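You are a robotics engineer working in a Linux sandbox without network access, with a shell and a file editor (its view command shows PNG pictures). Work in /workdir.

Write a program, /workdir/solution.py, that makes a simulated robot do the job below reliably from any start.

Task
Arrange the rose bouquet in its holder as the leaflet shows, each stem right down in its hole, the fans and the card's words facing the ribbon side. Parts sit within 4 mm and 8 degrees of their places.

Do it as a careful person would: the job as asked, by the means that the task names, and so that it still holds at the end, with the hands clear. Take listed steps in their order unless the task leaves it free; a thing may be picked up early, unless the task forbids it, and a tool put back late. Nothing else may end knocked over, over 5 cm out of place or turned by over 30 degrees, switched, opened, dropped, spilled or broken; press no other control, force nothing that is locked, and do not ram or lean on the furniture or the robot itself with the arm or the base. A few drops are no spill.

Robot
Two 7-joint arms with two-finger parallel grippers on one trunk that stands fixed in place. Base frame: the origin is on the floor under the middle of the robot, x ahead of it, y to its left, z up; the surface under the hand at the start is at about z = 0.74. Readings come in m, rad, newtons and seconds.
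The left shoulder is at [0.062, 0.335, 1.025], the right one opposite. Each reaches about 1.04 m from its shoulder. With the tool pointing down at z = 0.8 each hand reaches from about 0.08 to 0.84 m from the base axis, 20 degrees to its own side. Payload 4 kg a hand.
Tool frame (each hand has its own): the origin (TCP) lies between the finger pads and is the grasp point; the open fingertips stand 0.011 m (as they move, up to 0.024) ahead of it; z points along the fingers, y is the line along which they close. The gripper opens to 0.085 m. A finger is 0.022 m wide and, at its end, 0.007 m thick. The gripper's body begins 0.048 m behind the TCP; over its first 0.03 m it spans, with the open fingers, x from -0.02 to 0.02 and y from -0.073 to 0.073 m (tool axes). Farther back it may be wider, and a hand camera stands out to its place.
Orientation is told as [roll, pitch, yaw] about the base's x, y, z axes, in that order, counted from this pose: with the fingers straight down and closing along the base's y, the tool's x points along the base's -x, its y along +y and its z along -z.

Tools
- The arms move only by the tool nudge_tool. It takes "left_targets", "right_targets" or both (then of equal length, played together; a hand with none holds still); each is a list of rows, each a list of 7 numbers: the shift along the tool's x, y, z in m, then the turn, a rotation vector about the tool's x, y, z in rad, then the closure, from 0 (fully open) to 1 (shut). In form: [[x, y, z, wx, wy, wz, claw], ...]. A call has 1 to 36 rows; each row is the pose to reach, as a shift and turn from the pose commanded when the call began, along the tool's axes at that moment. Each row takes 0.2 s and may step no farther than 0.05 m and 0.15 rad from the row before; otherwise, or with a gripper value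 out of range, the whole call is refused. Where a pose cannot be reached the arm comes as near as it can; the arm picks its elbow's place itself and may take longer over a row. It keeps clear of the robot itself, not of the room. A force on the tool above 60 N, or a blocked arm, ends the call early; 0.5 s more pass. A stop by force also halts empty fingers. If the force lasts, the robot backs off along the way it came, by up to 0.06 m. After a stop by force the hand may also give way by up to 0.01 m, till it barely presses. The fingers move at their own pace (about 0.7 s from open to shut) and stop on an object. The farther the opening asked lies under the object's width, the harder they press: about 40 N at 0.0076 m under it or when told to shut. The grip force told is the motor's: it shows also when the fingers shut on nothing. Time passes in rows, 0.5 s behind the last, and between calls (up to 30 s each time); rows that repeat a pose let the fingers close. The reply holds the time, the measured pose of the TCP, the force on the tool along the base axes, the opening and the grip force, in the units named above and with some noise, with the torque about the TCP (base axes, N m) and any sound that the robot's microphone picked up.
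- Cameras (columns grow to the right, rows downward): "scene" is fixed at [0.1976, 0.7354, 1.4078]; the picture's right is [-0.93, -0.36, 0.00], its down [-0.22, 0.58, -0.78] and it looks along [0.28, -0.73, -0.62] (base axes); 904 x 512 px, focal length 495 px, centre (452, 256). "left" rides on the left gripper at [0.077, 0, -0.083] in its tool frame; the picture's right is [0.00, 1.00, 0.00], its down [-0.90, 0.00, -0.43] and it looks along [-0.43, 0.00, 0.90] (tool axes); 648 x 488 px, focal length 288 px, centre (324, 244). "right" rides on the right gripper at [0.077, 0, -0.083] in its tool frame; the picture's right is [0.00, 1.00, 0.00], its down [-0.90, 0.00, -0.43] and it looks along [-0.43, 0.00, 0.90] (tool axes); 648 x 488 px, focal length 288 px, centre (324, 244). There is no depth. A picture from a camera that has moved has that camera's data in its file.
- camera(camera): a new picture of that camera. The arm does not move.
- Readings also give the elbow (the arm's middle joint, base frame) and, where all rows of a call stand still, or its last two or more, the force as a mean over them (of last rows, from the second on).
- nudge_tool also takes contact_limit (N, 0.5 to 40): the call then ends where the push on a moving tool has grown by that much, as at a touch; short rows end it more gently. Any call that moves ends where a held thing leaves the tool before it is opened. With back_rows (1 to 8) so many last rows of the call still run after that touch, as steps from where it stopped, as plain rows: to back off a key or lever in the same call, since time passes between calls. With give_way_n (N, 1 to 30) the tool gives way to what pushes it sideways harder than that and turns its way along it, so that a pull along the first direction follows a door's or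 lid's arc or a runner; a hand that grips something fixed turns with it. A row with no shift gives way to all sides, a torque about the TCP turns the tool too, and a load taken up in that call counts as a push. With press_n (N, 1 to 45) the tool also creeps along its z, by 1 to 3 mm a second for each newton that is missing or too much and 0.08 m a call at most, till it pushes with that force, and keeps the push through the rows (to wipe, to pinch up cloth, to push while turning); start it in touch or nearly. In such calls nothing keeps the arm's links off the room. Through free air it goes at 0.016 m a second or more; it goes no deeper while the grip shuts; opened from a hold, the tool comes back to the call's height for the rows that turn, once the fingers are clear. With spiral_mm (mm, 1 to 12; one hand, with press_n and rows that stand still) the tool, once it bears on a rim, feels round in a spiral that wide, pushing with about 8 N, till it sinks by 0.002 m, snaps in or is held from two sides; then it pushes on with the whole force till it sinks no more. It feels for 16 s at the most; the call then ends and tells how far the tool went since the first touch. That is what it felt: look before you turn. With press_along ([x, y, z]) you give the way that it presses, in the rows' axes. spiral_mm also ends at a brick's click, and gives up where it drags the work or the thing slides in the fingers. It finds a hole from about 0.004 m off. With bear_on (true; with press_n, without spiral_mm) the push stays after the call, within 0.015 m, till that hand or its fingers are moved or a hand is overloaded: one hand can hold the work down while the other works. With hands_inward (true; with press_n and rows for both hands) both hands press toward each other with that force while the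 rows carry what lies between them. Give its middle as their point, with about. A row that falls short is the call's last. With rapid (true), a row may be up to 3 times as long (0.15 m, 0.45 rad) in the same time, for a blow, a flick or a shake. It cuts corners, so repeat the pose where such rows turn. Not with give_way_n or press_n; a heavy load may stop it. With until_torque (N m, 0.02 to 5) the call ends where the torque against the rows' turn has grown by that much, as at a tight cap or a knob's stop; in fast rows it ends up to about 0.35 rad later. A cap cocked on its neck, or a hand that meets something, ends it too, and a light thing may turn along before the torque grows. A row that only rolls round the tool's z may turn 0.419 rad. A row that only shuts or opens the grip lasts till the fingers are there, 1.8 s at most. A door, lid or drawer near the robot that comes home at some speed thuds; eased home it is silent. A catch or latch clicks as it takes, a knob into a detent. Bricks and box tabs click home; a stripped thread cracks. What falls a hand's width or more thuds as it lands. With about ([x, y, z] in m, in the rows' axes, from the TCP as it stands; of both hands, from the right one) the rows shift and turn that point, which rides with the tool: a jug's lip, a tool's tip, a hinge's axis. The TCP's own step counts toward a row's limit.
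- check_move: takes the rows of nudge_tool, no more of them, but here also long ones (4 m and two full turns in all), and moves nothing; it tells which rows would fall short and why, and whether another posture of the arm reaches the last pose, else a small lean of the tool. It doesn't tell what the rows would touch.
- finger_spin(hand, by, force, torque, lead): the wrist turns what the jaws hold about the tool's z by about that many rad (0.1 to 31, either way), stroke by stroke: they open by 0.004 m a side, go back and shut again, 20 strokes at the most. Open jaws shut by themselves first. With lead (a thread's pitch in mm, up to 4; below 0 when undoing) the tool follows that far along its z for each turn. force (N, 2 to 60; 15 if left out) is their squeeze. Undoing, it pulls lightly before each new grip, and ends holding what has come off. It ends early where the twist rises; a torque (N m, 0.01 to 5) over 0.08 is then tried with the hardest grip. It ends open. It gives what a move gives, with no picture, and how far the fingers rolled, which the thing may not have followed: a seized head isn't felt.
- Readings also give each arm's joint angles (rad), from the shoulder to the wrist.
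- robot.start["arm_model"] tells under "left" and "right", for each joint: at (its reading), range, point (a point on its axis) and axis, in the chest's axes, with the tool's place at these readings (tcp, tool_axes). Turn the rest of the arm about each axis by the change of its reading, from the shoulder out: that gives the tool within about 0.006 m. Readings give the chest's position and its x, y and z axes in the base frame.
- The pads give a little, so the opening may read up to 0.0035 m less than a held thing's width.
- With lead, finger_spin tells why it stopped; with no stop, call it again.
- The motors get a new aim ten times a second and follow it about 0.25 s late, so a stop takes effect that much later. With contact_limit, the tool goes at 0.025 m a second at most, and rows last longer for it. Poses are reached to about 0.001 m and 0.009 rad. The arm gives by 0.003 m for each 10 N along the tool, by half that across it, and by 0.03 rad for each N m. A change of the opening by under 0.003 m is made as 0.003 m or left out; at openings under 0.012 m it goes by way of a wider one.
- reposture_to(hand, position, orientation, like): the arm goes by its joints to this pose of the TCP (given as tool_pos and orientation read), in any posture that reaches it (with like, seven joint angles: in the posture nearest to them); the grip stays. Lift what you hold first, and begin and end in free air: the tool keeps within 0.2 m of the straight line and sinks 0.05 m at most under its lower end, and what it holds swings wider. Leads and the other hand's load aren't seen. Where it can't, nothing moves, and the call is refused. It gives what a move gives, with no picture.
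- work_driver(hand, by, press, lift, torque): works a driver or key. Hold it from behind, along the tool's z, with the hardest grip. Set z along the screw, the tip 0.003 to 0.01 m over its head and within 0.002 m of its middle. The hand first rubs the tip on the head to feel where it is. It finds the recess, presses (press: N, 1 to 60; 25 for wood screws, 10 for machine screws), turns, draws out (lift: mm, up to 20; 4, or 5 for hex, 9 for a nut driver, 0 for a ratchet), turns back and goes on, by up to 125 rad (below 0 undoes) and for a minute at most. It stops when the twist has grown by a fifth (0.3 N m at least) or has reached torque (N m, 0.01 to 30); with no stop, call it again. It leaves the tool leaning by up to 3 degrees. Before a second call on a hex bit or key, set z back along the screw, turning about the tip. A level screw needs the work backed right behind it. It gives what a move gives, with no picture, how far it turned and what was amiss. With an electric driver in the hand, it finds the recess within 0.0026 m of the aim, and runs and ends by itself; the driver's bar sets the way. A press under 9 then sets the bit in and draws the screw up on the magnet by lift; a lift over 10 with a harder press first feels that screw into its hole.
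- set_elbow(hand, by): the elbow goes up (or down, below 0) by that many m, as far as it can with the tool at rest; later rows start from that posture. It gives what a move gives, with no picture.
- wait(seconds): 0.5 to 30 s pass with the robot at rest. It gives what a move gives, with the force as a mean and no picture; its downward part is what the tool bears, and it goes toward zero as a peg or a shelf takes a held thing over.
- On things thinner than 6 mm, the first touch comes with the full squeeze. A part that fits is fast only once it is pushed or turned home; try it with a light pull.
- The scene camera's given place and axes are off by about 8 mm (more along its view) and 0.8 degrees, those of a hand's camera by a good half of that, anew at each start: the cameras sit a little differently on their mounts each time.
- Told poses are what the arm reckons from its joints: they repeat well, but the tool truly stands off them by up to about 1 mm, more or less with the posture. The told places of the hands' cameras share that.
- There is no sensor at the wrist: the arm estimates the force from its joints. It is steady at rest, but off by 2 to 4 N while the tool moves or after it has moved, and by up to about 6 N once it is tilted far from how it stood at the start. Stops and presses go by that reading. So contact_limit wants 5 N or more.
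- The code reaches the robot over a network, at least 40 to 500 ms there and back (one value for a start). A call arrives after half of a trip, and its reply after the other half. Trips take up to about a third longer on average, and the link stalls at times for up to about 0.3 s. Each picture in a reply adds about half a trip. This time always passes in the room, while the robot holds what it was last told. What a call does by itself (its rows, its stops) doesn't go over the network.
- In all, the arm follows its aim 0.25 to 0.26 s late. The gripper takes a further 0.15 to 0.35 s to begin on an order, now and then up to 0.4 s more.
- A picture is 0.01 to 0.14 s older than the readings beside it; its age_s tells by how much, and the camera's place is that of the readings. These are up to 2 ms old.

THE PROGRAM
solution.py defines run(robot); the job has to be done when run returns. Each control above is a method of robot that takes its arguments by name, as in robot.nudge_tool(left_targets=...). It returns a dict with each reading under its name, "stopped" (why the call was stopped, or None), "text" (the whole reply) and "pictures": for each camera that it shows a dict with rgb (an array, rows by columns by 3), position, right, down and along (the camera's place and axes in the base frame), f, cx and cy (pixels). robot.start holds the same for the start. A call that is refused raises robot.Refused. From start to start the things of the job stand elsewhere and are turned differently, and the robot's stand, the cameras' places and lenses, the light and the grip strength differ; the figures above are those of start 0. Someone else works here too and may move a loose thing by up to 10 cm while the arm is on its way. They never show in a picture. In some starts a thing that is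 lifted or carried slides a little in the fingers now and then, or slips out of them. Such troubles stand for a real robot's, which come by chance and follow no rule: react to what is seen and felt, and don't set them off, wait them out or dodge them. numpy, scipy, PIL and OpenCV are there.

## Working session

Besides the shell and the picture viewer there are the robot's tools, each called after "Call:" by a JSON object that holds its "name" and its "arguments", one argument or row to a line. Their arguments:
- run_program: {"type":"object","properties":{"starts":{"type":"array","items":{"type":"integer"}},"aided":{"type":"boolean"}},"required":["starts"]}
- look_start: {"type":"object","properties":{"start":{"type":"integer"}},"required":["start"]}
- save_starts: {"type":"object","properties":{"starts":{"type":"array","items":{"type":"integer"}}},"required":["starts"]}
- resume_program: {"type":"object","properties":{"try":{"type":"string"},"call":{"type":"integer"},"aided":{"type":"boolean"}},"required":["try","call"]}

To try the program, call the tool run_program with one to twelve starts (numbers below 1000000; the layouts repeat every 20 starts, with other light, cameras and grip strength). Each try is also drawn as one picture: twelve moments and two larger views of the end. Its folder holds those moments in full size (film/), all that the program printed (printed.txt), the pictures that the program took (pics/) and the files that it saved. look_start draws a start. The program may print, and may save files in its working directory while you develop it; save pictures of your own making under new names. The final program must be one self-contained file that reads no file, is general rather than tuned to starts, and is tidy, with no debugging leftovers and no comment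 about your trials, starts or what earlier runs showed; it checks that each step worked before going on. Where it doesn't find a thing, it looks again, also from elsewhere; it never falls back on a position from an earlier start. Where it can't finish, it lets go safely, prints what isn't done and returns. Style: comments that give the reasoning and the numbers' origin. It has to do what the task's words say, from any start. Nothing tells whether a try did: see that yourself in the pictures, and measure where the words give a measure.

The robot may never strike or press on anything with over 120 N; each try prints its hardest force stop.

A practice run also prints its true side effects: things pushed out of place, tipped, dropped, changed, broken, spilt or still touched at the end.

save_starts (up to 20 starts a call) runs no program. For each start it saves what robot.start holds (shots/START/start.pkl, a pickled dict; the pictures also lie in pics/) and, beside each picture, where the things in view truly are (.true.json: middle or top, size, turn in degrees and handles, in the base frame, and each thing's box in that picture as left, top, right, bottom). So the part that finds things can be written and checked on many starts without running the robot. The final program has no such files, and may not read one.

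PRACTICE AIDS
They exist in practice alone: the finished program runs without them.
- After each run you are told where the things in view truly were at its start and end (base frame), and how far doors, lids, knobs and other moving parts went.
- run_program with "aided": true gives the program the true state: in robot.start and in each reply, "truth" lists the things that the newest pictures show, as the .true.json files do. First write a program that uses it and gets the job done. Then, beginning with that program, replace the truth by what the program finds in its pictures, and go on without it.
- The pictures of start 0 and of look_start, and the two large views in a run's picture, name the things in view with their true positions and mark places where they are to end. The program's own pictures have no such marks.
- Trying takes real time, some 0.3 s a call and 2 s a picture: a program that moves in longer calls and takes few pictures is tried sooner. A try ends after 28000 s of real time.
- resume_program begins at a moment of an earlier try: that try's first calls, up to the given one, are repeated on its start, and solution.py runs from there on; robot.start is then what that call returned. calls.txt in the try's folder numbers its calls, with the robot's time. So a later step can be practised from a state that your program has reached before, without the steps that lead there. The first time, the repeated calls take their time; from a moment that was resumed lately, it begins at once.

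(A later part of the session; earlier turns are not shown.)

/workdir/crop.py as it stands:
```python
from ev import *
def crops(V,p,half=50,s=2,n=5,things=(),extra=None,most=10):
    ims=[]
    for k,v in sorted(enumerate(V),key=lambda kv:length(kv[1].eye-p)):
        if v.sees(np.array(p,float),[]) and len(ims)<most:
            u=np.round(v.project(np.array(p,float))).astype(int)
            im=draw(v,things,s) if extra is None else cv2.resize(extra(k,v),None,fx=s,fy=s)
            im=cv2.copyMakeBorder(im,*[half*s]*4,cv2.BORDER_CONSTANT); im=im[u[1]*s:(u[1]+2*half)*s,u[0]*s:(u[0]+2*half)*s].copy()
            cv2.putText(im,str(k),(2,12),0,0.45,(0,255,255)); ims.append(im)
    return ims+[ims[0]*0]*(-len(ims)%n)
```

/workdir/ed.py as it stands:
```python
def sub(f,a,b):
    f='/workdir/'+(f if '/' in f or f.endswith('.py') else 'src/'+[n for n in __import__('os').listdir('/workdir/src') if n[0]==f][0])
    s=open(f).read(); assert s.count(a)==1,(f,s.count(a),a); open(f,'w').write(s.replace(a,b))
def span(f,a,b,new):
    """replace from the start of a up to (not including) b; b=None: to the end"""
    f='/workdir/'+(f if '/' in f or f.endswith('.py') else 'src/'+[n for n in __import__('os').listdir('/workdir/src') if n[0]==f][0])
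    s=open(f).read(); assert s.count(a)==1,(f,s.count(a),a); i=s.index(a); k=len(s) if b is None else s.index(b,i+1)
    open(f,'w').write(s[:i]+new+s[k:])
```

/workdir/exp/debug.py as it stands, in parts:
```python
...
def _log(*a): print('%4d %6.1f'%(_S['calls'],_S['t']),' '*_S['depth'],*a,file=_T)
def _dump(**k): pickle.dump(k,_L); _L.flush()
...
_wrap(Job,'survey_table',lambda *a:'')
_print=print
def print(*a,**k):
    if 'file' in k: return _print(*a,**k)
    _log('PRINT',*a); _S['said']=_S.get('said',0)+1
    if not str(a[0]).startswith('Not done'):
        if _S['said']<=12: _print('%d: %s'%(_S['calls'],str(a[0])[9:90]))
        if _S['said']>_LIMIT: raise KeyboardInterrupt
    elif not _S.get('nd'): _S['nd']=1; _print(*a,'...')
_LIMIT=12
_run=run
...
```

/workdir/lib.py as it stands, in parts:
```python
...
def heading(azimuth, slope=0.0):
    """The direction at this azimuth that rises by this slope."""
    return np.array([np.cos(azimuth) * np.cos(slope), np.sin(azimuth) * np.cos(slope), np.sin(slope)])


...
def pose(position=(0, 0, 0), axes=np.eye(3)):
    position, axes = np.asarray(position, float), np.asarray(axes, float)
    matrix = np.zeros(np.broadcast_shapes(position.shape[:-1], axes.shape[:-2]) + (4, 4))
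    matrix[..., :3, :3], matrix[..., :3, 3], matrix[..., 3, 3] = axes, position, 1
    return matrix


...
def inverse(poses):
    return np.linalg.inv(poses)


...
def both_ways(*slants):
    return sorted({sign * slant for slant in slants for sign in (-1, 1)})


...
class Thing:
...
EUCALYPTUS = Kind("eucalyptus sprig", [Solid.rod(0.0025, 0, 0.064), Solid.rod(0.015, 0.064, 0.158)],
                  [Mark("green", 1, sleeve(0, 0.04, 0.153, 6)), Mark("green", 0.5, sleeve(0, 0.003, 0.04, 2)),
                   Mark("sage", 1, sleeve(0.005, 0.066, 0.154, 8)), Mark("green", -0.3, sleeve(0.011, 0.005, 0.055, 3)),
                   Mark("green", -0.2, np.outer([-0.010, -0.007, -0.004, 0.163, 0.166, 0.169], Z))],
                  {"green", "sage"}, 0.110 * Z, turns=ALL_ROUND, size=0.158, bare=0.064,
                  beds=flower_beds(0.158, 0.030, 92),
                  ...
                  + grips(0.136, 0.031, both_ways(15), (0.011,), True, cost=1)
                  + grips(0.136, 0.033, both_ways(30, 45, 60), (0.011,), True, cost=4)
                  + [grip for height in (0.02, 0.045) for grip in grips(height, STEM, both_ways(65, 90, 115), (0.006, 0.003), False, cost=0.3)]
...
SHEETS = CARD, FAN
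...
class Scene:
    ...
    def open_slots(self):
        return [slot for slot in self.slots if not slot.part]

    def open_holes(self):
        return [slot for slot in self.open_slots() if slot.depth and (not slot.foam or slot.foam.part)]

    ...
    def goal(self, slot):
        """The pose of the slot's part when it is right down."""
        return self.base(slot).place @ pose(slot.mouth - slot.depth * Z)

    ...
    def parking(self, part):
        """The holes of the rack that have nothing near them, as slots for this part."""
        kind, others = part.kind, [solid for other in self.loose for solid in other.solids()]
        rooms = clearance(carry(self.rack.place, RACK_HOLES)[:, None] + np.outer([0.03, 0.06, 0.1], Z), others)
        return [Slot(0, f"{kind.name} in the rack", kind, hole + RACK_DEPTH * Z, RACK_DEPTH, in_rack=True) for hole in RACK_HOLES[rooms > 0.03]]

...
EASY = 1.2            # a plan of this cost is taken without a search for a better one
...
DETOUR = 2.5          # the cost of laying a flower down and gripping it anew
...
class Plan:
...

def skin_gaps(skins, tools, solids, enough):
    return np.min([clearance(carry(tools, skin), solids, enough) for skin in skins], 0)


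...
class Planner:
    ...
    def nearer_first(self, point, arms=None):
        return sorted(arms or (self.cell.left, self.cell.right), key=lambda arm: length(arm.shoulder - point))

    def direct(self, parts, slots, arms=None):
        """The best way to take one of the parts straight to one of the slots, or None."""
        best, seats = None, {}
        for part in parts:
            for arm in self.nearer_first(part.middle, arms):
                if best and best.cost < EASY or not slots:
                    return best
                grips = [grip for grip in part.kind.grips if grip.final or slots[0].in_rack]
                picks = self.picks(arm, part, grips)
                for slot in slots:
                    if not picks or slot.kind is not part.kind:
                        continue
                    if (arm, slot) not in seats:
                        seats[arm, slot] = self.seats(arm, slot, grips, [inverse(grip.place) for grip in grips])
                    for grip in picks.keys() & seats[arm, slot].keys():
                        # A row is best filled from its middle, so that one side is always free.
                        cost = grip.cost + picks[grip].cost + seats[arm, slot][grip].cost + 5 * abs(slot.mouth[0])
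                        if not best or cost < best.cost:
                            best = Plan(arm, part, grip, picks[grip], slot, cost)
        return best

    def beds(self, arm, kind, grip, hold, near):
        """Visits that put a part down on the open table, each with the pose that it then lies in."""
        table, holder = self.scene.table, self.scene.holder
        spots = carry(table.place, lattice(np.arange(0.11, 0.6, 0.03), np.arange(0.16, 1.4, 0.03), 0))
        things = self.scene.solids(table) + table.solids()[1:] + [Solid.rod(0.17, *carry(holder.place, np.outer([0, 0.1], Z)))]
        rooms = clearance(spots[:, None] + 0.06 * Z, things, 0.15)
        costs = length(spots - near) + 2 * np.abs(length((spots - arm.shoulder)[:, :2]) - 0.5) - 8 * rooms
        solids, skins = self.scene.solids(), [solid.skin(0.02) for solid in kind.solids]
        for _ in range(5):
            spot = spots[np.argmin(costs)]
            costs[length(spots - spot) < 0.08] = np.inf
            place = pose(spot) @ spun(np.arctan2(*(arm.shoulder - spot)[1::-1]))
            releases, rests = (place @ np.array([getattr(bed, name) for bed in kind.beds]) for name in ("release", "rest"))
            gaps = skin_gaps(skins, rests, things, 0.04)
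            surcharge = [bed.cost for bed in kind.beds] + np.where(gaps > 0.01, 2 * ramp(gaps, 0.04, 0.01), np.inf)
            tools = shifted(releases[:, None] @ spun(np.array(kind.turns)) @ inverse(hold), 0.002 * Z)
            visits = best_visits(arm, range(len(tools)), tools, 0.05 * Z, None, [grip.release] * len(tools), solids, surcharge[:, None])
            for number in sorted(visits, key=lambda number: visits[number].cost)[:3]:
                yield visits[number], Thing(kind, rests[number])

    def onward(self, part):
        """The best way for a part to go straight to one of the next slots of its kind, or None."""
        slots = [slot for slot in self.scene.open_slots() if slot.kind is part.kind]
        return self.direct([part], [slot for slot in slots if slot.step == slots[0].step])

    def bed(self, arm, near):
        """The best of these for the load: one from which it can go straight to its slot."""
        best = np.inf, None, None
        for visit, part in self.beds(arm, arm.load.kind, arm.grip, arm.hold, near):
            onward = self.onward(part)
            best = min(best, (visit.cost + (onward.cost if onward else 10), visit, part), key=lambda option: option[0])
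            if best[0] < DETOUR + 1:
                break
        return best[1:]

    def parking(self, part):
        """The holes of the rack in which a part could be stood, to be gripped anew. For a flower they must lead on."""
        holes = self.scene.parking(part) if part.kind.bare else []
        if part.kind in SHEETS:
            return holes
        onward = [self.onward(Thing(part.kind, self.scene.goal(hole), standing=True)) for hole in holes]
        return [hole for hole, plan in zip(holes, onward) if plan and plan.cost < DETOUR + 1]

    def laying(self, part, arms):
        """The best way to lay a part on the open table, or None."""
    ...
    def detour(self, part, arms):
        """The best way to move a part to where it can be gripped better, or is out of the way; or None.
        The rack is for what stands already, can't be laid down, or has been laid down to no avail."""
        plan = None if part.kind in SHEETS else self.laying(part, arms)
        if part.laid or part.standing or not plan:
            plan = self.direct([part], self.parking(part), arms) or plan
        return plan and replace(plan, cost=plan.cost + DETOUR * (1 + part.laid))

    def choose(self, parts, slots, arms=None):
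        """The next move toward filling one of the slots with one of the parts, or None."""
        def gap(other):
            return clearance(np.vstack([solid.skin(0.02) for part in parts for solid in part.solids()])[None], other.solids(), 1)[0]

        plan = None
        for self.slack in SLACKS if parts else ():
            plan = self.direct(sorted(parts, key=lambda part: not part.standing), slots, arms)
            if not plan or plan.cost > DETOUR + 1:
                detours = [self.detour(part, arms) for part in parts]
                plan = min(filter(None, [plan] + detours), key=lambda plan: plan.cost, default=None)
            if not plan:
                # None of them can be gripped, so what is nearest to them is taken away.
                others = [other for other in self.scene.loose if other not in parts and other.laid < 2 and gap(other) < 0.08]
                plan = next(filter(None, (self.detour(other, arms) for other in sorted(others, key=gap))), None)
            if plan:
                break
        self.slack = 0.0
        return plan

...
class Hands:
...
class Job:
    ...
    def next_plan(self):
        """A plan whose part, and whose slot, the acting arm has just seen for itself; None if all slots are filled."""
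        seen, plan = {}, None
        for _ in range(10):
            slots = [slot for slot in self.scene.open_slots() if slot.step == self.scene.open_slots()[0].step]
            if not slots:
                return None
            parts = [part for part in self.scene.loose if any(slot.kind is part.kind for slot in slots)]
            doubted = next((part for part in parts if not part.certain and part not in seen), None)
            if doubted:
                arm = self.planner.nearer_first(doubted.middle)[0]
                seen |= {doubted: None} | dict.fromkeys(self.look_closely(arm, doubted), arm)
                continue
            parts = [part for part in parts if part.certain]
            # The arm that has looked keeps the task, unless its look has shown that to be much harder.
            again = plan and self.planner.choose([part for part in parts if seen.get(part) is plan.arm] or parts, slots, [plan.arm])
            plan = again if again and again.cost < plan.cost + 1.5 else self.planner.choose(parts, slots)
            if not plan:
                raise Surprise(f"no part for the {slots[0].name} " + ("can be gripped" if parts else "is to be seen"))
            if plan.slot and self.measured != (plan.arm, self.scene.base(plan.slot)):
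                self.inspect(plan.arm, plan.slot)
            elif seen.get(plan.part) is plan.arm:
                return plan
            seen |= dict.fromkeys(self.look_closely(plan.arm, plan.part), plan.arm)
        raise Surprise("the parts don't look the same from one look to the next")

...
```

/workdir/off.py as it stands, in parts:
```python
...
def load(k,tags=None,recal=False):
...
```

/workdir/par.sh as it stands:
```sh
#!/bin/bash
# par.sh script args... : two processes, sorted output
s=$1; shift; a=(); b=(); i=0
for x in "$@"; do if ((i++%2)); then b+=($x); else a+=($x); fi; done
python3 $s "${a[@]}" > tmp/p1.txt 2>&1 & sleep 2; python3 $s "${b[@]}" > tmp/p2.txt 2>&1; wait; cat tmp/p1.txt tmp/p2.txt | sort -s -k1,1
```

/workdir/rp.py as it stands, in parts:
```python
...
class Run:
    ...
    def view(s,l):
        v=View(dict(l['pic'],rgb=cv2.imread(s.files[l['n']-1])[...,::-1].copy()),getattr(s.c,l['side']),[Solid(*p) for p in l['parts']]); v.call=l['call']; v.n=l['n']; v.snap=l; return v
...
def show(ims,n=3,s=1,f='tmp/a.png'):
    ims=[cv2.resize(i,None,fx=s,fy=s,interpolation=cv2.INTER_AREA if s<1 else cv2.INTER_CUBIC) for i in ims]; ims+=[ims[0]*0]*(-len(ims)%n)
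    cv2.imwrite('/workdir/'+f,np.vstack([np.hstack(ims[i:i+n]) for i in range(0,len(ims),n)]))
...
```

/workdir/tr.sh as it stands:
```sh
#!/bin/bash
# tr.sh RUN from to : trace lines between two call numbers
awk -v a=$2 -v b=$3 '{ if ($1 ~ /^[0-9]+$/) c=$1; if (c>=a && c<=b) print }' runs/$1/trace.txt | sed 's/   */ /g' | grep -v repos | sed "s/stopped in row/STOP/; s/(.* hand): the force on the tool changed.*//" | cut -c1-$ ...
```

```bash
cd /workdir; python3 - <<'EOF'
from ed import *
sub('d','both_ways(30, 45, 60), (0.011,), True, cost=4)','both_ways(30, 45, 60), (0.011,), True, cost=6)')
span('h','    def direct(self','    def beds(','''    def plans(self, parts, slots, arms=None):
        """For each of the parts the best way to take it straight to one of the slots, or None."""
        seats = {}
        for part in parts:
            options = []
            for arm in self.nearer_first(part.middle, arms) if slots else ():
                grips = [grip for grip in part.kind.grips if grip.final or slots[0].in_rack]
                picks = self.picks(arm, part, grips)
                for slot in [slot for slot in slots if picks and slot.kind is part.kind]:
                    if (arm, slot) not in seats:
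                        seats[arm, slot] = self.seats(arm, slot, grips, [inverse(grip.place) for grip in grips])
                    # A row is best filled from its middle, so that one side is always free.
                    options += [Plan(arm, part, grip, picks[grip], slot, grip.cost + picks[grip].cost + seat.cost + 5 * abs(slot.mouth[0]))
                                for grip, seat in seats[arm, slot].items() if grip in picks]
                if options and cheapest(options).cost < EASY:
                    break
            yield cheapest(options)

    def direct(self, parts, slots, arms=None):
        """The best of these plans, or None."""
        best = None
        for plan in self.plans(parts, slots, arms):
            best = cheapest([best, plan])
            if best and best.cost < EASY:
                break
        return best

''')
sub('h','''def skin_gaps(''','''def cheapest(plans):
    return min(filter(None, plans), key=lambda plan: plan.cost, default=None)


def skin_gaps(''')
span('h','    def onward(','    def bed(','')
sub('h','''            onward = self.onward(part)
''','''            onward = self.direct([part], self.scene.next_slots(part.kind))
''')
sub('h','''        onward = [self.onward(Thing(part.kind, self.scene.goal(hole), standing=True)) for hole in holes]
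''','''        onward = self.plans([Thing(part.kind, self.scene.goal(hole), standing=True) for hole in holes], self.scene.next_slots(part.kind))
''')
span('h','''        plan = None if part.kind in SHEETS else self.laying''','''        return plan and replace''','''        plan = None if part.kind in SHEETS else self.laying(part, arms)
        if part.laid or part.standing or not plan:
            plan = plan and replace(plan, cost=plan.cost + DETOUR * part.laid + part.standing)
            plan = cheapest([plan, self.direct([part], self.parking(part), arms)])
''')
sub('h','''                detours = [self.detour(part, arms) for part in parts]
                plan = min(filter(None, [plan] + detours), key=lambda plan: plan.cost, default=None)
''','''                plan = cheapest([plan] + [self.detour(part, arms) for part in parts])
''')
sub('f','''    def open_holes(self):''','''    def next_slots(self, kind=None):
        """The open slots of the earliest step, or of the earliest that needs this kind of part."""
        slots = [slot for slot in self.open_slots() if kind in (None, slot.kind)]
        return [slot for slot in slots if slot.step == slots[0].step]

    def open_holes(self):''')
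sub('j','''            slots = [slot for slot in self.scene.open_slots() if slot.step == self.scene.open_slots()[0].step]
''','''            slots = self.scene.next_slots()
''')
sub('exp/debug.py','''_print=print
''','''_lk=likeness
def likeness(a,b,m):
    r=_lk(a,b,m); _log('   likeness %.2f'%r,a.call,b.call); _dump(what='like',call=b.call,views=[a.n,b.n],mask=np.packbits(m),r=r); return r
_tn=Job.take_note
def _t(self,f):
    if not isinstance(f,Setback): traceback.print_exception(f,file=_T); _print(''.join(traceback.format_exception(f))[-400:])
    return _tn(self,f)
Job.take_note=_t
_print=print
''')
open('exp/miss.py','w').write('''# induced misses: the gauge is made wrong by 4 mm now and then
_gs=Hands.gauge_stem; _rng=np.random.default_rng()
def _gm(self,arm,raised):
    _gs(self,arm,raised)
    if not raised and _rng.random()<(0.6 if arm.load.kind is EUCALYPTUS else 0.25):
        d=0.004*heading(_rng.random()*7); arm.hold=arm.hold@pose(d); _log('INDUCED',d)
Hands.gauge_stem=_gm
''')
EOF
cat build.py; python3 build.py lib; time ./par.sh t4.py 15 22 | cut -c1-330
```

```text
"""build.py [exp file]: src/*.py -> lib.py (always) and solution.py (plus the experiment's run, if given)"""
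import sys,glob,os
os.chdir('/workdir')
text=''.join(open(f).read() for f in sorted(glob.glob('src/*.py')))
open('lib.py','w').write(text)
if len(sys.argv)>1 and sys.argv[1]=='lib': sys.exit()
if len(sys.argv)>1: text+='\n\n'+open(sys.argv[1]).read()
open('solution.py','w').write(text)
print(len(text.splitlines()),'lines')
15 ~pi14_R-90:2.6 pi14_R40:2.8 re12_R60:3.0 ~wh8_R-110:2.6 wh8_R40:2.0 ~wh9_sR77:3.5 wh9_R-30:2.0 ~re11_sR77:3.6 re11_R60:2.8 ~~ca5R0:2.7 ~re10_sR60:3.8 re10_R60:2.9 ~eu16_sR90:2.9 ~eu16_sR65:6.3 165
22 !pick ~~re12_R60:4.6 ~wh11_sR77:6.7 wh11_R-40:3.0 ~re13_sR77:3.2 eu15_sR78:2.8 ~eu16_sR90:3.1 ~eu16_sR65:5.8 143
real	2m45.796s
user	5m8.089s
sys	0m1.233s
```

```bash
cd /workdir
sed -i "s/if len(sys.argv)>1: text+='\\\\n\\\\n'+open(sys.argv\[1\]).read()/for f in sys.argv[1:]: text+='\\\\n\\\\n'+open(f).read()/" build.py; grep -n "for f in sys" build.py; sed -i 's/^_LIMIT=12/_LIMIT=14/' exp/debug.py; python3 build.py exp/debug.py exp/miss.py; python3 -m pyflakes lib.py 2>/dev/null | head
```

```text
7:for f in sys.argv[1:]: text+='\n\n'+open(f).read()
2593 lines
```

Call:
{"name": "run_program", "arguments": {
  "starts": [110,111,112,113,114,115],
  "aided": true
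}}

```text
start 110: the program ran to its end; ended at 2701 s after 1479 calls; force stops 0; side effects: none; picture: runs/023_start110/film.png
truly, at the start (base frame, m): bouquet holder middle [0.418, -0.008, 0.775], turned -82.0 degrees; low foam strip middle [0.335, 0.288, 0.77], turned -94.0 degrees; medium foam strip middle [0.408, 0.313, 0.78], turned 94.0 degrees; tall foam strip middle [0.483, 0.278, 0.79], turned -94.0 degrees; short rose middle [0.349, -0.228, 0.802], turned -86.0 degrees; short rose middle [0.355, -0.308, 0.802], turned -86.0 degrees; short rose middle [0.36, -0.385, 0.802], turned -86.0 degrees; short rose middle [0.426, -0.223, 0.802], turned -86.0 degrees; short rose middle [0.432, -0.303, 0.802], turned -86.0 degrees; short rose middle [0.451, -0.408, 0.767], turned -89.0 degrees; short rose middle [0.508, -0.148, 0.756], turned -166.0 degrees; short rose middle [0.508, -0.296, 0.802], turned -86.0 degrees; short rose middle [0.523, -0.423, 0.763], turned 142.0 degrees; eucalyptus sprig middle [0.632, -0.193, 0.755], turned 22.0 degrees; eucalyptus sprig middle [0.587, -0.291, 0.827], turned -86.0 degrees; card pick middle [0.586, -0.373, 0.828], turned -86.0 degrees
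truly, at the end (base frame, m): bouquet holder middle [0.418, -0.008, 0.775], turned -82.0 degrees; low foam strip middle [0.362, -0.017, 0.768], turned -82.0 degrees; medium foam strip middle [0.411, -0.009, 0.778], turned 99.0 degrees; tall foam strip middle [0.46, -0.002, 0.788], turned -82.0 degrees; short rose middle [0.371, -0.069, 0.808], turned -78.0 degrees; short rose middle [0.354, 0.033, 0.808], turned -34.0 degrees; short rose middle [0.364, -0.016, 0.808], turned -10.0 degrees; short rose middle [0.407, 0.016, 0.828], turned -35.0 degrees; short rose middle [0.416, -0.036, 0.828], turned -67.0 degrees; short rose middle [0.452, 0.042, 0.848], turned -118.0 degrees; short rose middle [0.42, -0.085, 0.828], turned -76.0 degrees; short rose middle [0.4, 0.067, 0.828], turned -43.0 degrees; short rose middle [0.467, -0.046, 0.848], turned -93.0 degrees; eucalyptus sprig middle [0.475, -0.093, 0.873], turned -129.0 degrees; eucalyptus sprig middle [0.449, 0.09, 0.873], turned -28.0 degrees; card pick middle [0.458, -0.002, 0.874], turned -82.0 degrees
1125: the fan in socket 1 can't be set in as it is held
1151: the fan is no longer in the left hand
1301: no part for the fan in socket 2 can be gripped
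real 1526 cpu 284 pics 364

start 111: the program ran to its end; ended at 8000 s after 4037 calls; force stops 0; side effects: bouquet fan0 on the floor; picture: runs/023_start111/film.png
truly, at the start (base frame, m): bouquet holder middle [0.374, 0.09, 0.775], turned -5.0 degrees; low foam strip middle [0.271, 0.437, 0.77], turned -92.0 degrees; medium foam strip middle [0.367, 0.443, 0.78], turned -101.0 degrees; tall foam strip middle [0.439, 0.429, 0.79], turned -101.0 degrees; short rose middle [0.298, -0.101, 0.802], turned -90.0 degrees; short rose middle [0.3, -0.18, 0.802], turned -90.0 degrees; short rose middle [0.3, -0.258, 0.802], turned -90.0 degrees; short rose middle [0.375, -0.101, 0.802], turned -90.0 degrees; short rose middle [0.377, -0.18, 0.802], turned -90.0 degrees; short rose middle [0.377, -0.258, 0.802], turned -90.0 degrees; short rose middle [0.452, -0.08, 0.774], turned -10.0 degrees; short rose middle [0.662, -0.116, 0.756], turned -96.0 degrees; short rose middle [0.649, -0.145, 0.759], turned -73.0 degrees; eucalyptus sprig middle [0.525, -0.067, 0.763], turned 94.0 degrees; eucalyptus sprig middle [0.503, -0.405, 0.755], turned -15.0 degrees; card pick middle [0.526, -0.259, 0.828], turned -90.0 degrees
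truly, at the end (base frame, m): bouquet holder middle [0.374, 0.09, 0.775], turned -5.0 degrees; low foam strip middle [0.37, 0.035, 0.768], turned 175.0 degrees; medium foam strip middle [0.371, 0.082, 0.778], turned 175.0 degrees; tall foam strip middle [0.377, 0.132, 0.788], turned 175.0 degrees; short rose middle [0.424, 0.032, 0.808], turned -95.0 degrees; short rose middle [0.32, 0.04, 0.808], turned -58.0 degrees; short rose middle [0.396, 0.081, 0.828], turned 100.0 degrees; short rose middle [0.347, 0.085, 0.828], turned -43.0 degrees; short rose middle [0.371, 0.035, 0.808], turned -90.0 degrees; short rose middle [0.451, 0.077, 0.828], turned -61.0 degrees; short rose middle [0.295, 0.089, 0.828], turned 55.0 degrees; short rose middle [0.33, 0.137, 0.848], turned 153.0 degrees; short rose middle [0.425, 0.129, 0.848], turned -149.0 degrees; eucalyptus sprig middle [0.47, 0.127, 0.873], turned 146.0 degrees; eucalyptus sprig middle [0.29, 0.141, 0.873], turned -106.0 degrees; card pick middle [0.38, 0.134, 0.874], turned -4.0 degrees
986: the eucalyptus sprig in hole 5 of the back row did not go down
2658: the fan in the rack did not go down
3254: the right arm was stopped on its way: stopped in row 12 (right hand): the held th
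3420: the fingers shut to 0 mm on the fan
3429: no part for the fan in socket 1 is to be seen
3595: the fingers shut to 0 mm on the fan
3604: no part for the fan in socket 1 is to be seen
3706: the fingers shut to 0 mm on the fan
3750: the fingers shut to 0 mm on the fan
3818: the fingers shut to 0 mm on the fan
3861: the fingers shut to 0 mm on the fan
3909: the fingers shut to 0 mm on the fan
ABORTED
real 4560 cpu 1311 pics 902

start 112: the program ran to its end; ended at 4046 s after 2123 calls; force stops 0; side effects: none; picture: runs/023_start112/film.png
truly, at the start (base frame, m): bouquet holder middle [0.52, 0.119, 0.775], turned 7.0 degrees; low foam strip middle [0.393, 0.397, 0.77], turned -90.0 degrees; medium foam strip middle [0.466, 0.381, 0.78], turned 91.0 degrees; tall foam strip middle [0.541, 0.397, 0.79], turned -90.0 degrees; short rose middle [0.422, -0.06, 0.756], turned -83.0 degrees; short rose middle [0.401, -0.183, 0.802], turned -89.0 degrees; short rose middle [0.403, -0.261, 0.802], turned -89.0 degrees; short rose middle [0.475, -0.102, 0.802], turned -89.0 degrees; short rose middle [0.478, -0.182, 0.802], turned -89.0 degrees; short rose middle [0.507, -0.244, 0.766], turned 179.0 degrees; short rose middle [0.553, -0.1, 0.802], turned -89.0 degrees; short rose middle [0.554, -0.182, 0.802], turned -70.0 degrees; short rose middle [0.58, -0.344, 0.756], turned 90.0 degrees; eucalyptus sprig middle [0.628, -0.034, 0.755], turned -115.0 degrees; eucalyptus sprig middle [0.639, -0.134, 0.787], turned -76.0 degrees; card pick middle [0.63, -0.258, 0.828], turned -89.0 degrees
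truly, at the end (base frame, m): bouquet holder middle [0.52, 0.119, 0.775], turned 7.0 degrees; low foam strip middle [0.526, 0.062, 0.768], turned -173.0 degrees; medium foam strip middle [0.522, 0.11, 0.778], turned 7.0 degrees; tall foam strip middle [0.515, 0.16, 0.788], turned -174.0 degrees; short rose middle [0.474, 0.055, 0.808], turned -98.0 degrees; short rose middle [0.576, 0.07, 0.808], turned -101.0 degrees; short rose middle [0.498, 0.109, 0.828], turned 83.0 degrees; short rose middle [0.528, 0.061, 0.808], turned -83.0 degrees; short rose middle [0.547, 0.112, 0.828], turned -99.0 degrees; short rose middle [0.56, 0.163, 0.848], turned -172.0 degrees; short rose middle [0.444, 0.1, 0.828], turned -29.0 degrees; short rose middle [0.601, 0.118, 0.828], turned -14.0 degrees; short rose middle [0.468, 0.153, 0.848], turned 132.0 degrees; eucalyptus sprig middle [0.423, 0.147, 0.873], turned 60.0 degrees; eucalyptus sprig middle [0.602, 0.172, 0.873], turned -139.0 degrees; card pick middle [0.514, 0.158, 0.874], turned 7.0 degrees
103: the holes of the low strip are not to be seen in the hand
104: the holes of the low strip are not to be seen in the hand
105: the holes of the low strip are not to be seen in the hand
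106: the holes of the low strip are not to be seen in the hand
111: the low strip is no longer in the left hand
315: the tall strip is no longer where it was seen
955: the red rose in hole 4 of the back row is not to be seen in its place
1137: the red rose in hole 2 of the back row did not go down
1293: the eucalyptus sprig is no longer in the left hand
1495: the eucalyptus sprig is no longer where it was seen
1562: the eucalyptus sprig is no longer where it was seen
1736: the card in hole 3 of the back row can't be set in as it is held
real 2473 cpu 592 pics 500

start 113: the program ran to its end; ended at 4417 s after 3405 calls; force stops 0; side effects: none; picture: runs/023_start113/film.png
truly, at the start (base frame, m): bouquet holder middle [0.428, 0.035, 0.775], turned -161.0 degrees; low foam strip middle [0.347, 0.346, 0.77], turned -100.0 degrees; medium foam strip middle [0.42, 0.333, 0.78], turned -100.0 degrees; tall foam strip middle [0.493, 0.32, 0.79], turned -100.0 degrees; short rose middle [0.317, -0.209, 0.755], turned -36.0 degrees; short rose middle [0.358, -0.318, 0.802], turned -92.0 degrees; short rose middle [0.367, -0.436, 0.76], turned -32.0 degrees; short rose middle [0.388, -0.229, 0.764], turned 9.0 degrees; short rose middle [0.435, -0.32, 0.802], turned -92.0 degrees; short rose middle [0.433, -0.398, 0.802], turned -92.0 degrees; short rose middle [0.514, -0.243, 0.802], turned -92.0 degrees; short rose middle [0.511, -0.321, 0.802], turned -92.0 degrees; short rose middle [0.508, -0.399, 0.802], turned -92.0 degrees; eucalyptus sprig middle [0.568, -0.187, 0.756], turned -10.0 degrees; eucalyptus sprig middle [0.59, -0.322, 0.827], turned -92.0 degrees; card pick middle [0.582, -0.404, 0.828], turned -92.0 degrees
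truly, at the end (base frame, m): bouquet holder middle [0.428, 0.036, 0.775], turned -161.0 degrees; low foam strip middle [0.41, 0.09, 0.768], turned -161.0 degrees; medium foam strip middle [0.424, 0.043, 0.778], turned -161.0 degrees; tall foam strip middle [0.443, -0.002, 0.788], turned -161.0 degrees; short rose middle [0.459, 0.106, 0.808], turned -99.0 degrees; short rose middle [0.363, 0.072, 0.808], turned -27.0 degrees; short rose middle [0.401, 0.034, 0.828], turned -58.0 degrees; short rose middle [0.447, 0.053, 0.828], turned 102.0 degrees; short rose middle [0.412, 0.089, 0.808], turned -53.0 degrees; short rose middle [0.398, -0.019, 0.848], turned -9.0 degrees; short rose middle [0.497, 0.067, 0.828], turned -94.0 degrees; short rose middle [0.351, 0.019, 0.828], turned -48.0 degrees; short rose middle [0.484, 0.013, 0.848], turned 5.0 degrees; eucalyptus sprig middle [0.529, 0.03, 0.873], turned -104.0 degrees; eucalyptus sprig middle [0.356, -0.035, 0.873], turned -71.0 degrees; card pick middle [0.434, -0.121, 0.748], turned -171.0 degrees
585: the red rose in hole 1 of the middle row is not to be seen in its place
740: the white rose is no longer where it was seen
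1240: the card is no longer in the right hand
1430: no part for the card in hole 3 of the back row is to be seen
1527: the left arm refused a move: it found no way there; nothing moved
1712: no part for the card in hole 3 of the back row is to be seen
1902: no part for the card in hole 3 of the back row is to be seen
2094: no part for the card in hole 3 of the back row is to be seen
2280: no part for the card in hole 3 of the back row is to be seen
2468: no part for the card in hole 3 of the back row is to be seen
2649: no part for the card in hole 3 of the back row is to be seen
2836: no part for the card in hole 3 of the back row is to be seen
ABORTED
real 2571 cpu 437 pics 985

start 114: the program ran to its end; ended at 3271 s after 2027 calls; force stops 0; side effects: none; picture: runs/023_start114/film.png
truly, at the start (base frame, m): bouquet holder middle [0.481, 0.008, 0.775], turned -89.0 degrees; low foam strip middle [0.326, 0.237, 0.77], turned 83.0 degrees; medium foam strip middle [0.413, 0.315, 0.78], turned -90.0 degrees; tall foam strip middle [0.487, 0.316, 0.79], turned -90.0 degrees; short rose middle [0.356, -0.181, 0.766], turned 108.0 degrees; short rose middle [0.35, -0.28, 0.802], turned -90.0 degrees; short rose middle [0.35, -0.358, 0.802], turned -90.0 degrees; short rose middle [0.461, -0.142, 0.756], turned -58.0 degrees; short rose middle [0.427, -0.28, 0.802], turned -90.0 degrees; short rose middle [0.453, -0.413, 0.756], turned -82.0 degrees; short rose middle [0.504, -0.2, 0.802], turned -90.0 degrees; short rose middle [0.503, -0.278, 0.802], turned -90.0 degrees; short rose middle [0.522, -0.399, 0.768], turned 149.0 degrees; eucalyptus sprig middle [0.659, -0.213, 0.755], turned 29.0 degrees; eucalyptus sprig middle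 [0.682, -0.377, 0.755], turned 165.0 degrees; card pick middle [0.576, -0.36, 0.828], turned -90.0 degrees
truly, at the end (base frame, m): bouquet holder middle [0.493, 0.023, 0.775], turned -86.0 degrees; low foam strip middle [0.436, 0.02, 0.768], turned 94.0 degrees; medium foam strip middle [0.484, 0.024, 0.778], turned -86.0 degrees; tall foam strip middle [0.533, 0.026, 0.788], turned -86.0 degrees; short rose middle [0.433, 0.073, 0.808], turned -105.0 degrees; short rose middle [0.438, -0.03, 0.808], turned -64.0 degrees; short rose middle [0.437, 0.019, 0.808], turned -24.0 degrees; short rose middle [0.485, -0.003, 0.828], turned 55.0 degrees; short rose middle [0.481, 0.048, 0.828], turned 130.0 degrees; short rose middle [0.538, -0.018, 0.848], turned -176.0 degrees; short rose middle [0.489, -0.053, 0.828], turned -82.0 degrees; short rose middle [0.477, 0.103, 0.828], turned -54.0 degrees; short rose middle [0.531, 0.073, 0.848], turned -158.0 degrees; eucalyptus sprig middle [0.538, -0.062, 0.873], turned -50.0 degrees; eucalyptus sprig middle [0.529, 0.118, 0.873], turned -87.0 degrees; card pick middle [0.508, -0.169, 0.752], turned 47.0 degrees
218: the fingers shut to 0 mm on the tall strip
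1013: the red rose is no longer in the right hand
1188: the red rose in hole 2 of the back row is not to be seen in its place
1296: the stem of the red rose is not to be seen in the hand
1309: the stem of the red rose is not to be seen in the hand
1322: the stem of the red rose is not to be seen in the hand
1335: the stem of the red rose is not to be seen in the hand
1397: the red rose in hole 2 of the back row did not go down
1478: the fingers met something on their way to the eucalyptus sprig
1710: the eucalyptus sprig in hole 1 of the back row did not go down
1748: the eucalyptus sprig in hole 1 of the back row did not go down
1818: the right arm was stopped on its way: stopped in row 8 (right hand): the held thi
ABORTED
real 2050 cpu 454 pics 511

start 115: the program ran to its end; ended at 4695 s after 3500 calls; force stops 0; side effects: bouquet card11 on the floor; picture: runs/023_start115/film.png
truly, at the start (base frame, m): bouquet holder middle [0.534, 0.081, 0.775], turned -98.0 degrees; low foam strip middle [0.413, 0.363, 0.77], turned -91.0 degrees; medium foam strip middle [0.487, 0.362, 0.78], turned -91.0 degrees; tall foam strip middle [0.561, 0.361, 0.79], turned -91.0 degrees; short rose middle [0.336, -0.121, 0.755], turned 61.0 degrees; short rose middle [0.4, -0.23, 0.802], turned -90.0 degrees; short rose middle [0.389, -0.33, 0.77], turned -79.0 degrees; short rose middle [0.533, -0.105, 0.756], turned 130.0 degrees; short rose middle [0.473, -0.23, 0.802], turned -90.0 degrees; short rose middle [0.509, -0.232, 0.786], turned -54.0 degrees; short rose middle [0.598, -0.091, 0.756], turned -166.0 degrees; short rose middle [0.591, -0.265, 0.764], turned 176.0 degrees; short rose middle [0.512, -0.442, 0.755], turned 13.0 degrees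; eucalyptus sprig middle [0.68, -0.111, 0.755], turned 4.0 degrees; eucalyptus sprig middle [0.692, -0.283, 0.755], turned 164.0 degrees; card pick middle [0.626, -0.31, 0.828], turned -90.0 degrees
truly, at the end (base frame, m): bouquet holder middle [0.533, 0.081, 0.775], turned -97.0 degrees; low foam strip middle [0.476, 0.087, 0.768], turned 83.0 degrees; medium foam strip middle [0.526, 0.081, 0.778], turned 83.0 degrees; tall foam strip middle [0.573, 0.076, 0.788], turned -98.0 degrees; short rose middle [0.47, 0.034, 0.808], turned -62.0 degrees; short rose middle [0.484, 0.14, 0.808], turned -47.0 degrees; short rose middle [0.528, 0.108, 0.828], turned -145.0 degrees; short rose middle [0.521, 0.055, 0.828], turned 111.0 degrees; short rose middle [0.474, 0.086, 0.808], turned -64.0 degrees; short rose middle [0.517, 0.002, 0.828], turned 46.0 degrees; short rose middle [0.566, 0.032, 0.848], turned 154.0 degrees; short rose middle [0.578, 0.123, 0.848], turned 108.0 degrees; short rose middle [0.537, 0.157, 0.828], turned -118.0 degrees; eucalyptus sprig middle [0.583, 0.166, 0.873], turned 172.0 degrees; eucalyptus sprig middle [0.564, -0.011, 0.873], turned -98.0 degrees; card pick middle [0.058, -0.257, 0.003], turned -85.0 degrees
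608: the right arm was stopped on its way: stopped in row 8 (right hand): the arm was 
924: the red rose is no longer in the right hand
1102: the card is no longer in the right hand
1395: the red rose in hole 2 of the back row did not go down
1704: no part for the card in hole 3 of the back row is to be seen
1885: no part for the card in hole 3 of the back row is to be seen
2076: no part for the card in hole 3 of the back row is to be seen
2266: no part for the card in hole 3 of the back row is to be seen
2455: no part for the card in hole 3 of the back row is to be seen
2557: the left arm refused a move: it found no way there; nothing moved
2746: no part for the card in hole 3 of the back row is to be seen
2931: no part for the card in hole 3 of the back row is to be seen
ABORTED
real 2822 cpu 631 pics 978
```

```bash
cd /workdir; F="> choose\|> take\|follow\|> look\|measure_h"; ./tr.sh 023_start110 1085 1155 150 | grep -v "$F" | head -60; echo; ./tr.sh 023_start113 1222 1242 150 | grep -v "$F"; echo; ./tr.sh 023_start115 1075 1103 150 | grep -v "$F"
```

```text
1098 1993.8 < take_stock 2 loose
 fan@[0.551 0.33 0.843] t1 s0.88
 fan@[0.582 0.218 0.843] t2 s0.65 [0.1s]
1098 1993.8 < choose left fan@[0.582 0.218 0.843] t2 s0.65 slant 15 w0.004 cost 1.2 -> fan in socket 1 [0.5s]
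1098 1993.8 > pick fan [0.5789 0.2127 0.937 ]
1099 1996.7 l nudge [0.5607 0.3146 1.0415] F [-0.2 2.3 2.4] w15.5 g0 
1105 2001.6 < still_there True 0.00 fan@[0.582 0.218 0.843] t2 s0.65 [0.0s]
1106 2005.3 l nudge 6.0 [0.5784 0.2095 0.9485] F [0.5 0.3 3.7] w15.5 g0 
1107 2007.6 l nudge 6.0 [0.5795 0.2126 0.9364] F [-0.4 -0.1 2.8] w15.5 g0 
1109 2010.5 l nudge [0.5788 0.2126 0.9368] F [-1.9 0.4 2.7] w4.0 g32 
1110 2014.2 > gauge_stem 
1125 2040.2 < find_held 0.93 pics [1119, 1121, 1123, 1125] [0.8s]
1125 2040.2 < gauge_stem tip [0.5 0.7 0.1] tilt [-0.5 -1.7] fan@[0.447 0.262 1.022] t16 s0.00 [1.6s]
1125 2040.2 PRINT Setback: the fan in socket 1 can't be set in as it is held
1125 2040.2 > inspect left
1137 2062.3 > gauge_stem 
1148 2082.4 l nudge [0.4478 0.2452 1.114 ] F [0.2 3.3 0.9] w0.0 g28 STOP 6 (left hand): the held thing left the tool; the comman
1149 2083.7 l wait [0.4477 0.2452 1.1138] F [0. 3.3 1. ] w0.0 g29 
1150 2084.9 l wait [0.4477 0.2452 1.1138] F [0.2 3.4 1. ] w0.0 g29 
1151 2086.1 l wait [0.4477 0.2452 1.1138] F [0.1 3.3 1. ] w0.0 g29 
1151 2086.1 ! SETBACK gauge_stem the fan is no longer in the left hand
1151 2086.1 PRINT Setback: the fan is no longer in the left hand
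1152 2087.3 l wait [0.4477 0.2452 1.1138] F [0.2 3.3 1. ] w0.0 g29 
1153 2088.6 l wait [0.4477 0.2452 1.1138] F [0.2 3.4 1. ] w0.0 g29 
1154 2089.8 l wait [0.4477 0.2452 1.1138] F [0.1 3.2 0.9] w0.0 g29 
1154 2089.8 > survey_table 

1225 2110.3 < still_there True 0.00 card@[ 0.581 -0.405 0.828] t4 s0.86 err[-0.8 0.3 -0.2] tt3 [0.0s]
1226 2113.9 r nudge 6.0 [ 0.576 -0.4094 0.9195] F [-1.4 -1.9 0.8] w16.1 g0 
1227 2116.2 r nudge 6.0 [ 0.5768 -0.4088 0.9083] F [-0.4 -2.9 1.1] w16.1 g0 
1229 2119.0 r nudge [ 0.5768 -0.4088 0.9084] F [-0.6 -2.7 1.1] w2.0 g35 
1230 2122.6 > gauge_stem 
1237 2132.6 r nudge [ 0.479 -0.1984 1.0311] F [ 0.1 -2.3 -0.2] w0.0 g34 STOP 10 (right hand): the held thing left the tool; the comm
1238 2133.8 r wait [ 0.479 -0.1985 1.0309] F [ 0. -2.4 -0.2] w0.0 g33 
1239 2134.9 r wait [ 0.479 -0.1985 1.0309] F [ 0. -2.4 -0.2] w0.0 g33 
1240 2136.0 r wait [ 0.479 -0.1985 1.0309] F [ 0. -2.4 -0.1] w0.0 g33 
1240 2136.0 ! SETBACK gauge_stem the card is no longer in the right hand
1240 2136.0 PRINT Setback: the card is no longer in the right hand
1241 2137.1 r wait [ 0.479 -0.1985 1.0309] F [ 0. -2.4 -0.2] w0.0 g33 
1242 2138.2 r wait [ 0.479 -0.1985 1.0309] F [ 0.1 -2.4 -0.1] w0.0 g33 

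1076 1832.8 < take_stock 6 loose
 card@[ 0.627 -0.31 0.828] t3 s0.86 err[ 0.5 0.2 -0.1] tt3 [0.1s]
1076 1832.8 < choose right card@[ 0.627 -0.31 0.828] t3 s0.86 err[ 0.5 0.2 -0.1] tt3 slant 0 w0.002 cost 2.7 -> card in the rack [19.4s]
1076 1832.8 > pick card [ 0.6233 -0.3128 0.9083]
1077 1854.2 r nudge [ 0.6339 -0.3267 1.0519] F [-2.4 0.8 0.1] w16.4 g0 
1081 1860.2 < still_there True 0.00 card@[ 0.627 -0.31 0.828] t3 s0.86 err[ 0.5 0.2 -0.1] tt3 [0.0s]
1082 1863.6 r nudge 6.0 [ 0.623 -0.3126 0.9202] F [-1. 0.3 1.6] w16.4 g0 
1083 1865.8 r nudge 6.0 [ 0.6233 -0.3127 0.9089] F [-1.1 0.9 0.7] w16.4 g0 
1085 1868.4 r nudge [ 0.6233 -0.3127 0.9088] F [-0.9 1. 0.6] w2.0 g34 
1086 1872.2 > gauge_stem 
1099 1893.3 r nudge [ 0.421 -0.2073 1.0303] F [-1.7 -0.3 0.2] w0.0 g32 STOP 11 (right hand): the held thing left the tool; the comm
1100 1894.4 r wait [ 0.4209 -0.2072 1.0302] F [-1.5 -0.3 -0.2] w0.0 g32 
1101 1895.5 r wait [ 0.4209 -0.2072 1.0303] F [-1.6 -0.2 -0.1] w0.0 g32 
1102 1896.5 r wait [ 0.4209 -0.2072 1.0303] F [-1.5 -0.2 -0.1] w0.0 g33 
1102 1896.5 ! SETBACK gauge_stem the card is no longer in the right hand
1102 1896.5 PRINT Setback: the card is no longer in the right hand
1103 1897.6 r wait [ 0.4209 -0.2072 1.0303] F [-1.6 -0.3 0. ] w0.0 g32 
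```

```bash
cd /workdir; F="> choose\|> take\|follow\|> look\|measure_h"; grep -h "left the tool" runs/02[0-3]_*/trace.txt /dev/null | grep "w0\.\|w-0" | wc -l; for r in runs/02[0-3]_*; do awk -v r=${r#runs/} '/> pick/{p=$5" "$6; t0=$2; c0=$1; ph="lift"} /> gauge_stem/{ph="gauge"} /> seat/{ph="seat"} /> lay_down/{ph="lay"} /> inspect/{ph="insp"} /left the tool/ && / w-?0\./ {print r, $1, p, ph, "after", int($2-t0) "s", $1-c0 " calls", "row", $(NF-12)}' $r/trace.txt; done; python3 - <<'EOF'
from crop import *
ims=[]
for name,a,b in (('023_start115',1086,1100),('023_start113',1230,1238),('023_start110',1110,1150)):
    R=Run(name); cs=[c for c in sorted(R.snaps) if a<c<b]; print(name,cs)
    for c in cs:
        v=R.view(R.snaps[c]); 
        if name!='023_start110' or c not in (1129,1132,1136): ims.append(bgr(v.rgb)[0:330,160:490].copy()); cv2.putText(ims[-1],str(c),(2,12),0,0.5,(0,255,255))
show(ims,5,0.9)
EOF
```

```text
18
020_start71 175 eucalyptus sprig lay after 153s 93 calls row in
021_start103 1485 eucalyptus sprig lift after 20s 10 calls row in
021_start104 1563 fan [0.5452 seat after 53s 28 calls row in
022_start109 1208 eucalyptus sprig lift after 24s 12 calls row in
022_start109 2986 eucalyptus sprig lift after 22s 10 calls row in
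022_start109 3968 eucalyptus sprig lift after 24s 12 calls row in
022_start109 4060 eucalyptus sprig lift after 23s 12 calls row in
022_start109 4583 eucalyptus sprig lift after 22s 10 calls row in
022_start109 4913 eucalyptus sprig lift after 22s 12 calls row in
022_start109 6120 eucalyptus sprig lift after 22s 12 calls row in
022_start120 1445 fan [0.6021 gauge after 30s 19 calls row in
023_start110 1148 fan [0.5789 gauge after 88s 50 calls row in
023_start111 3254 fan [ seat after 57s 26 calls row in
023_start112 1290 eucalyptus sprig gauge after 50s 22 calls row in
023_start113 1237 card [ gauge after 27s 17 calls row in
023_start114 1010 red rose lift after 17s 10 calls row in
023_start114 1818 card [ gauge after 19s 12 calls row in
023_start115 1099 card [ gauge after 60s 23 calls row in
023_start115 [1094, 1096, 1098]
023_start113 [1236]
023_start110 [1119, 1121, 1123, 1125, 1131, 1134, 1137, 1143, 1145, 1147]
```

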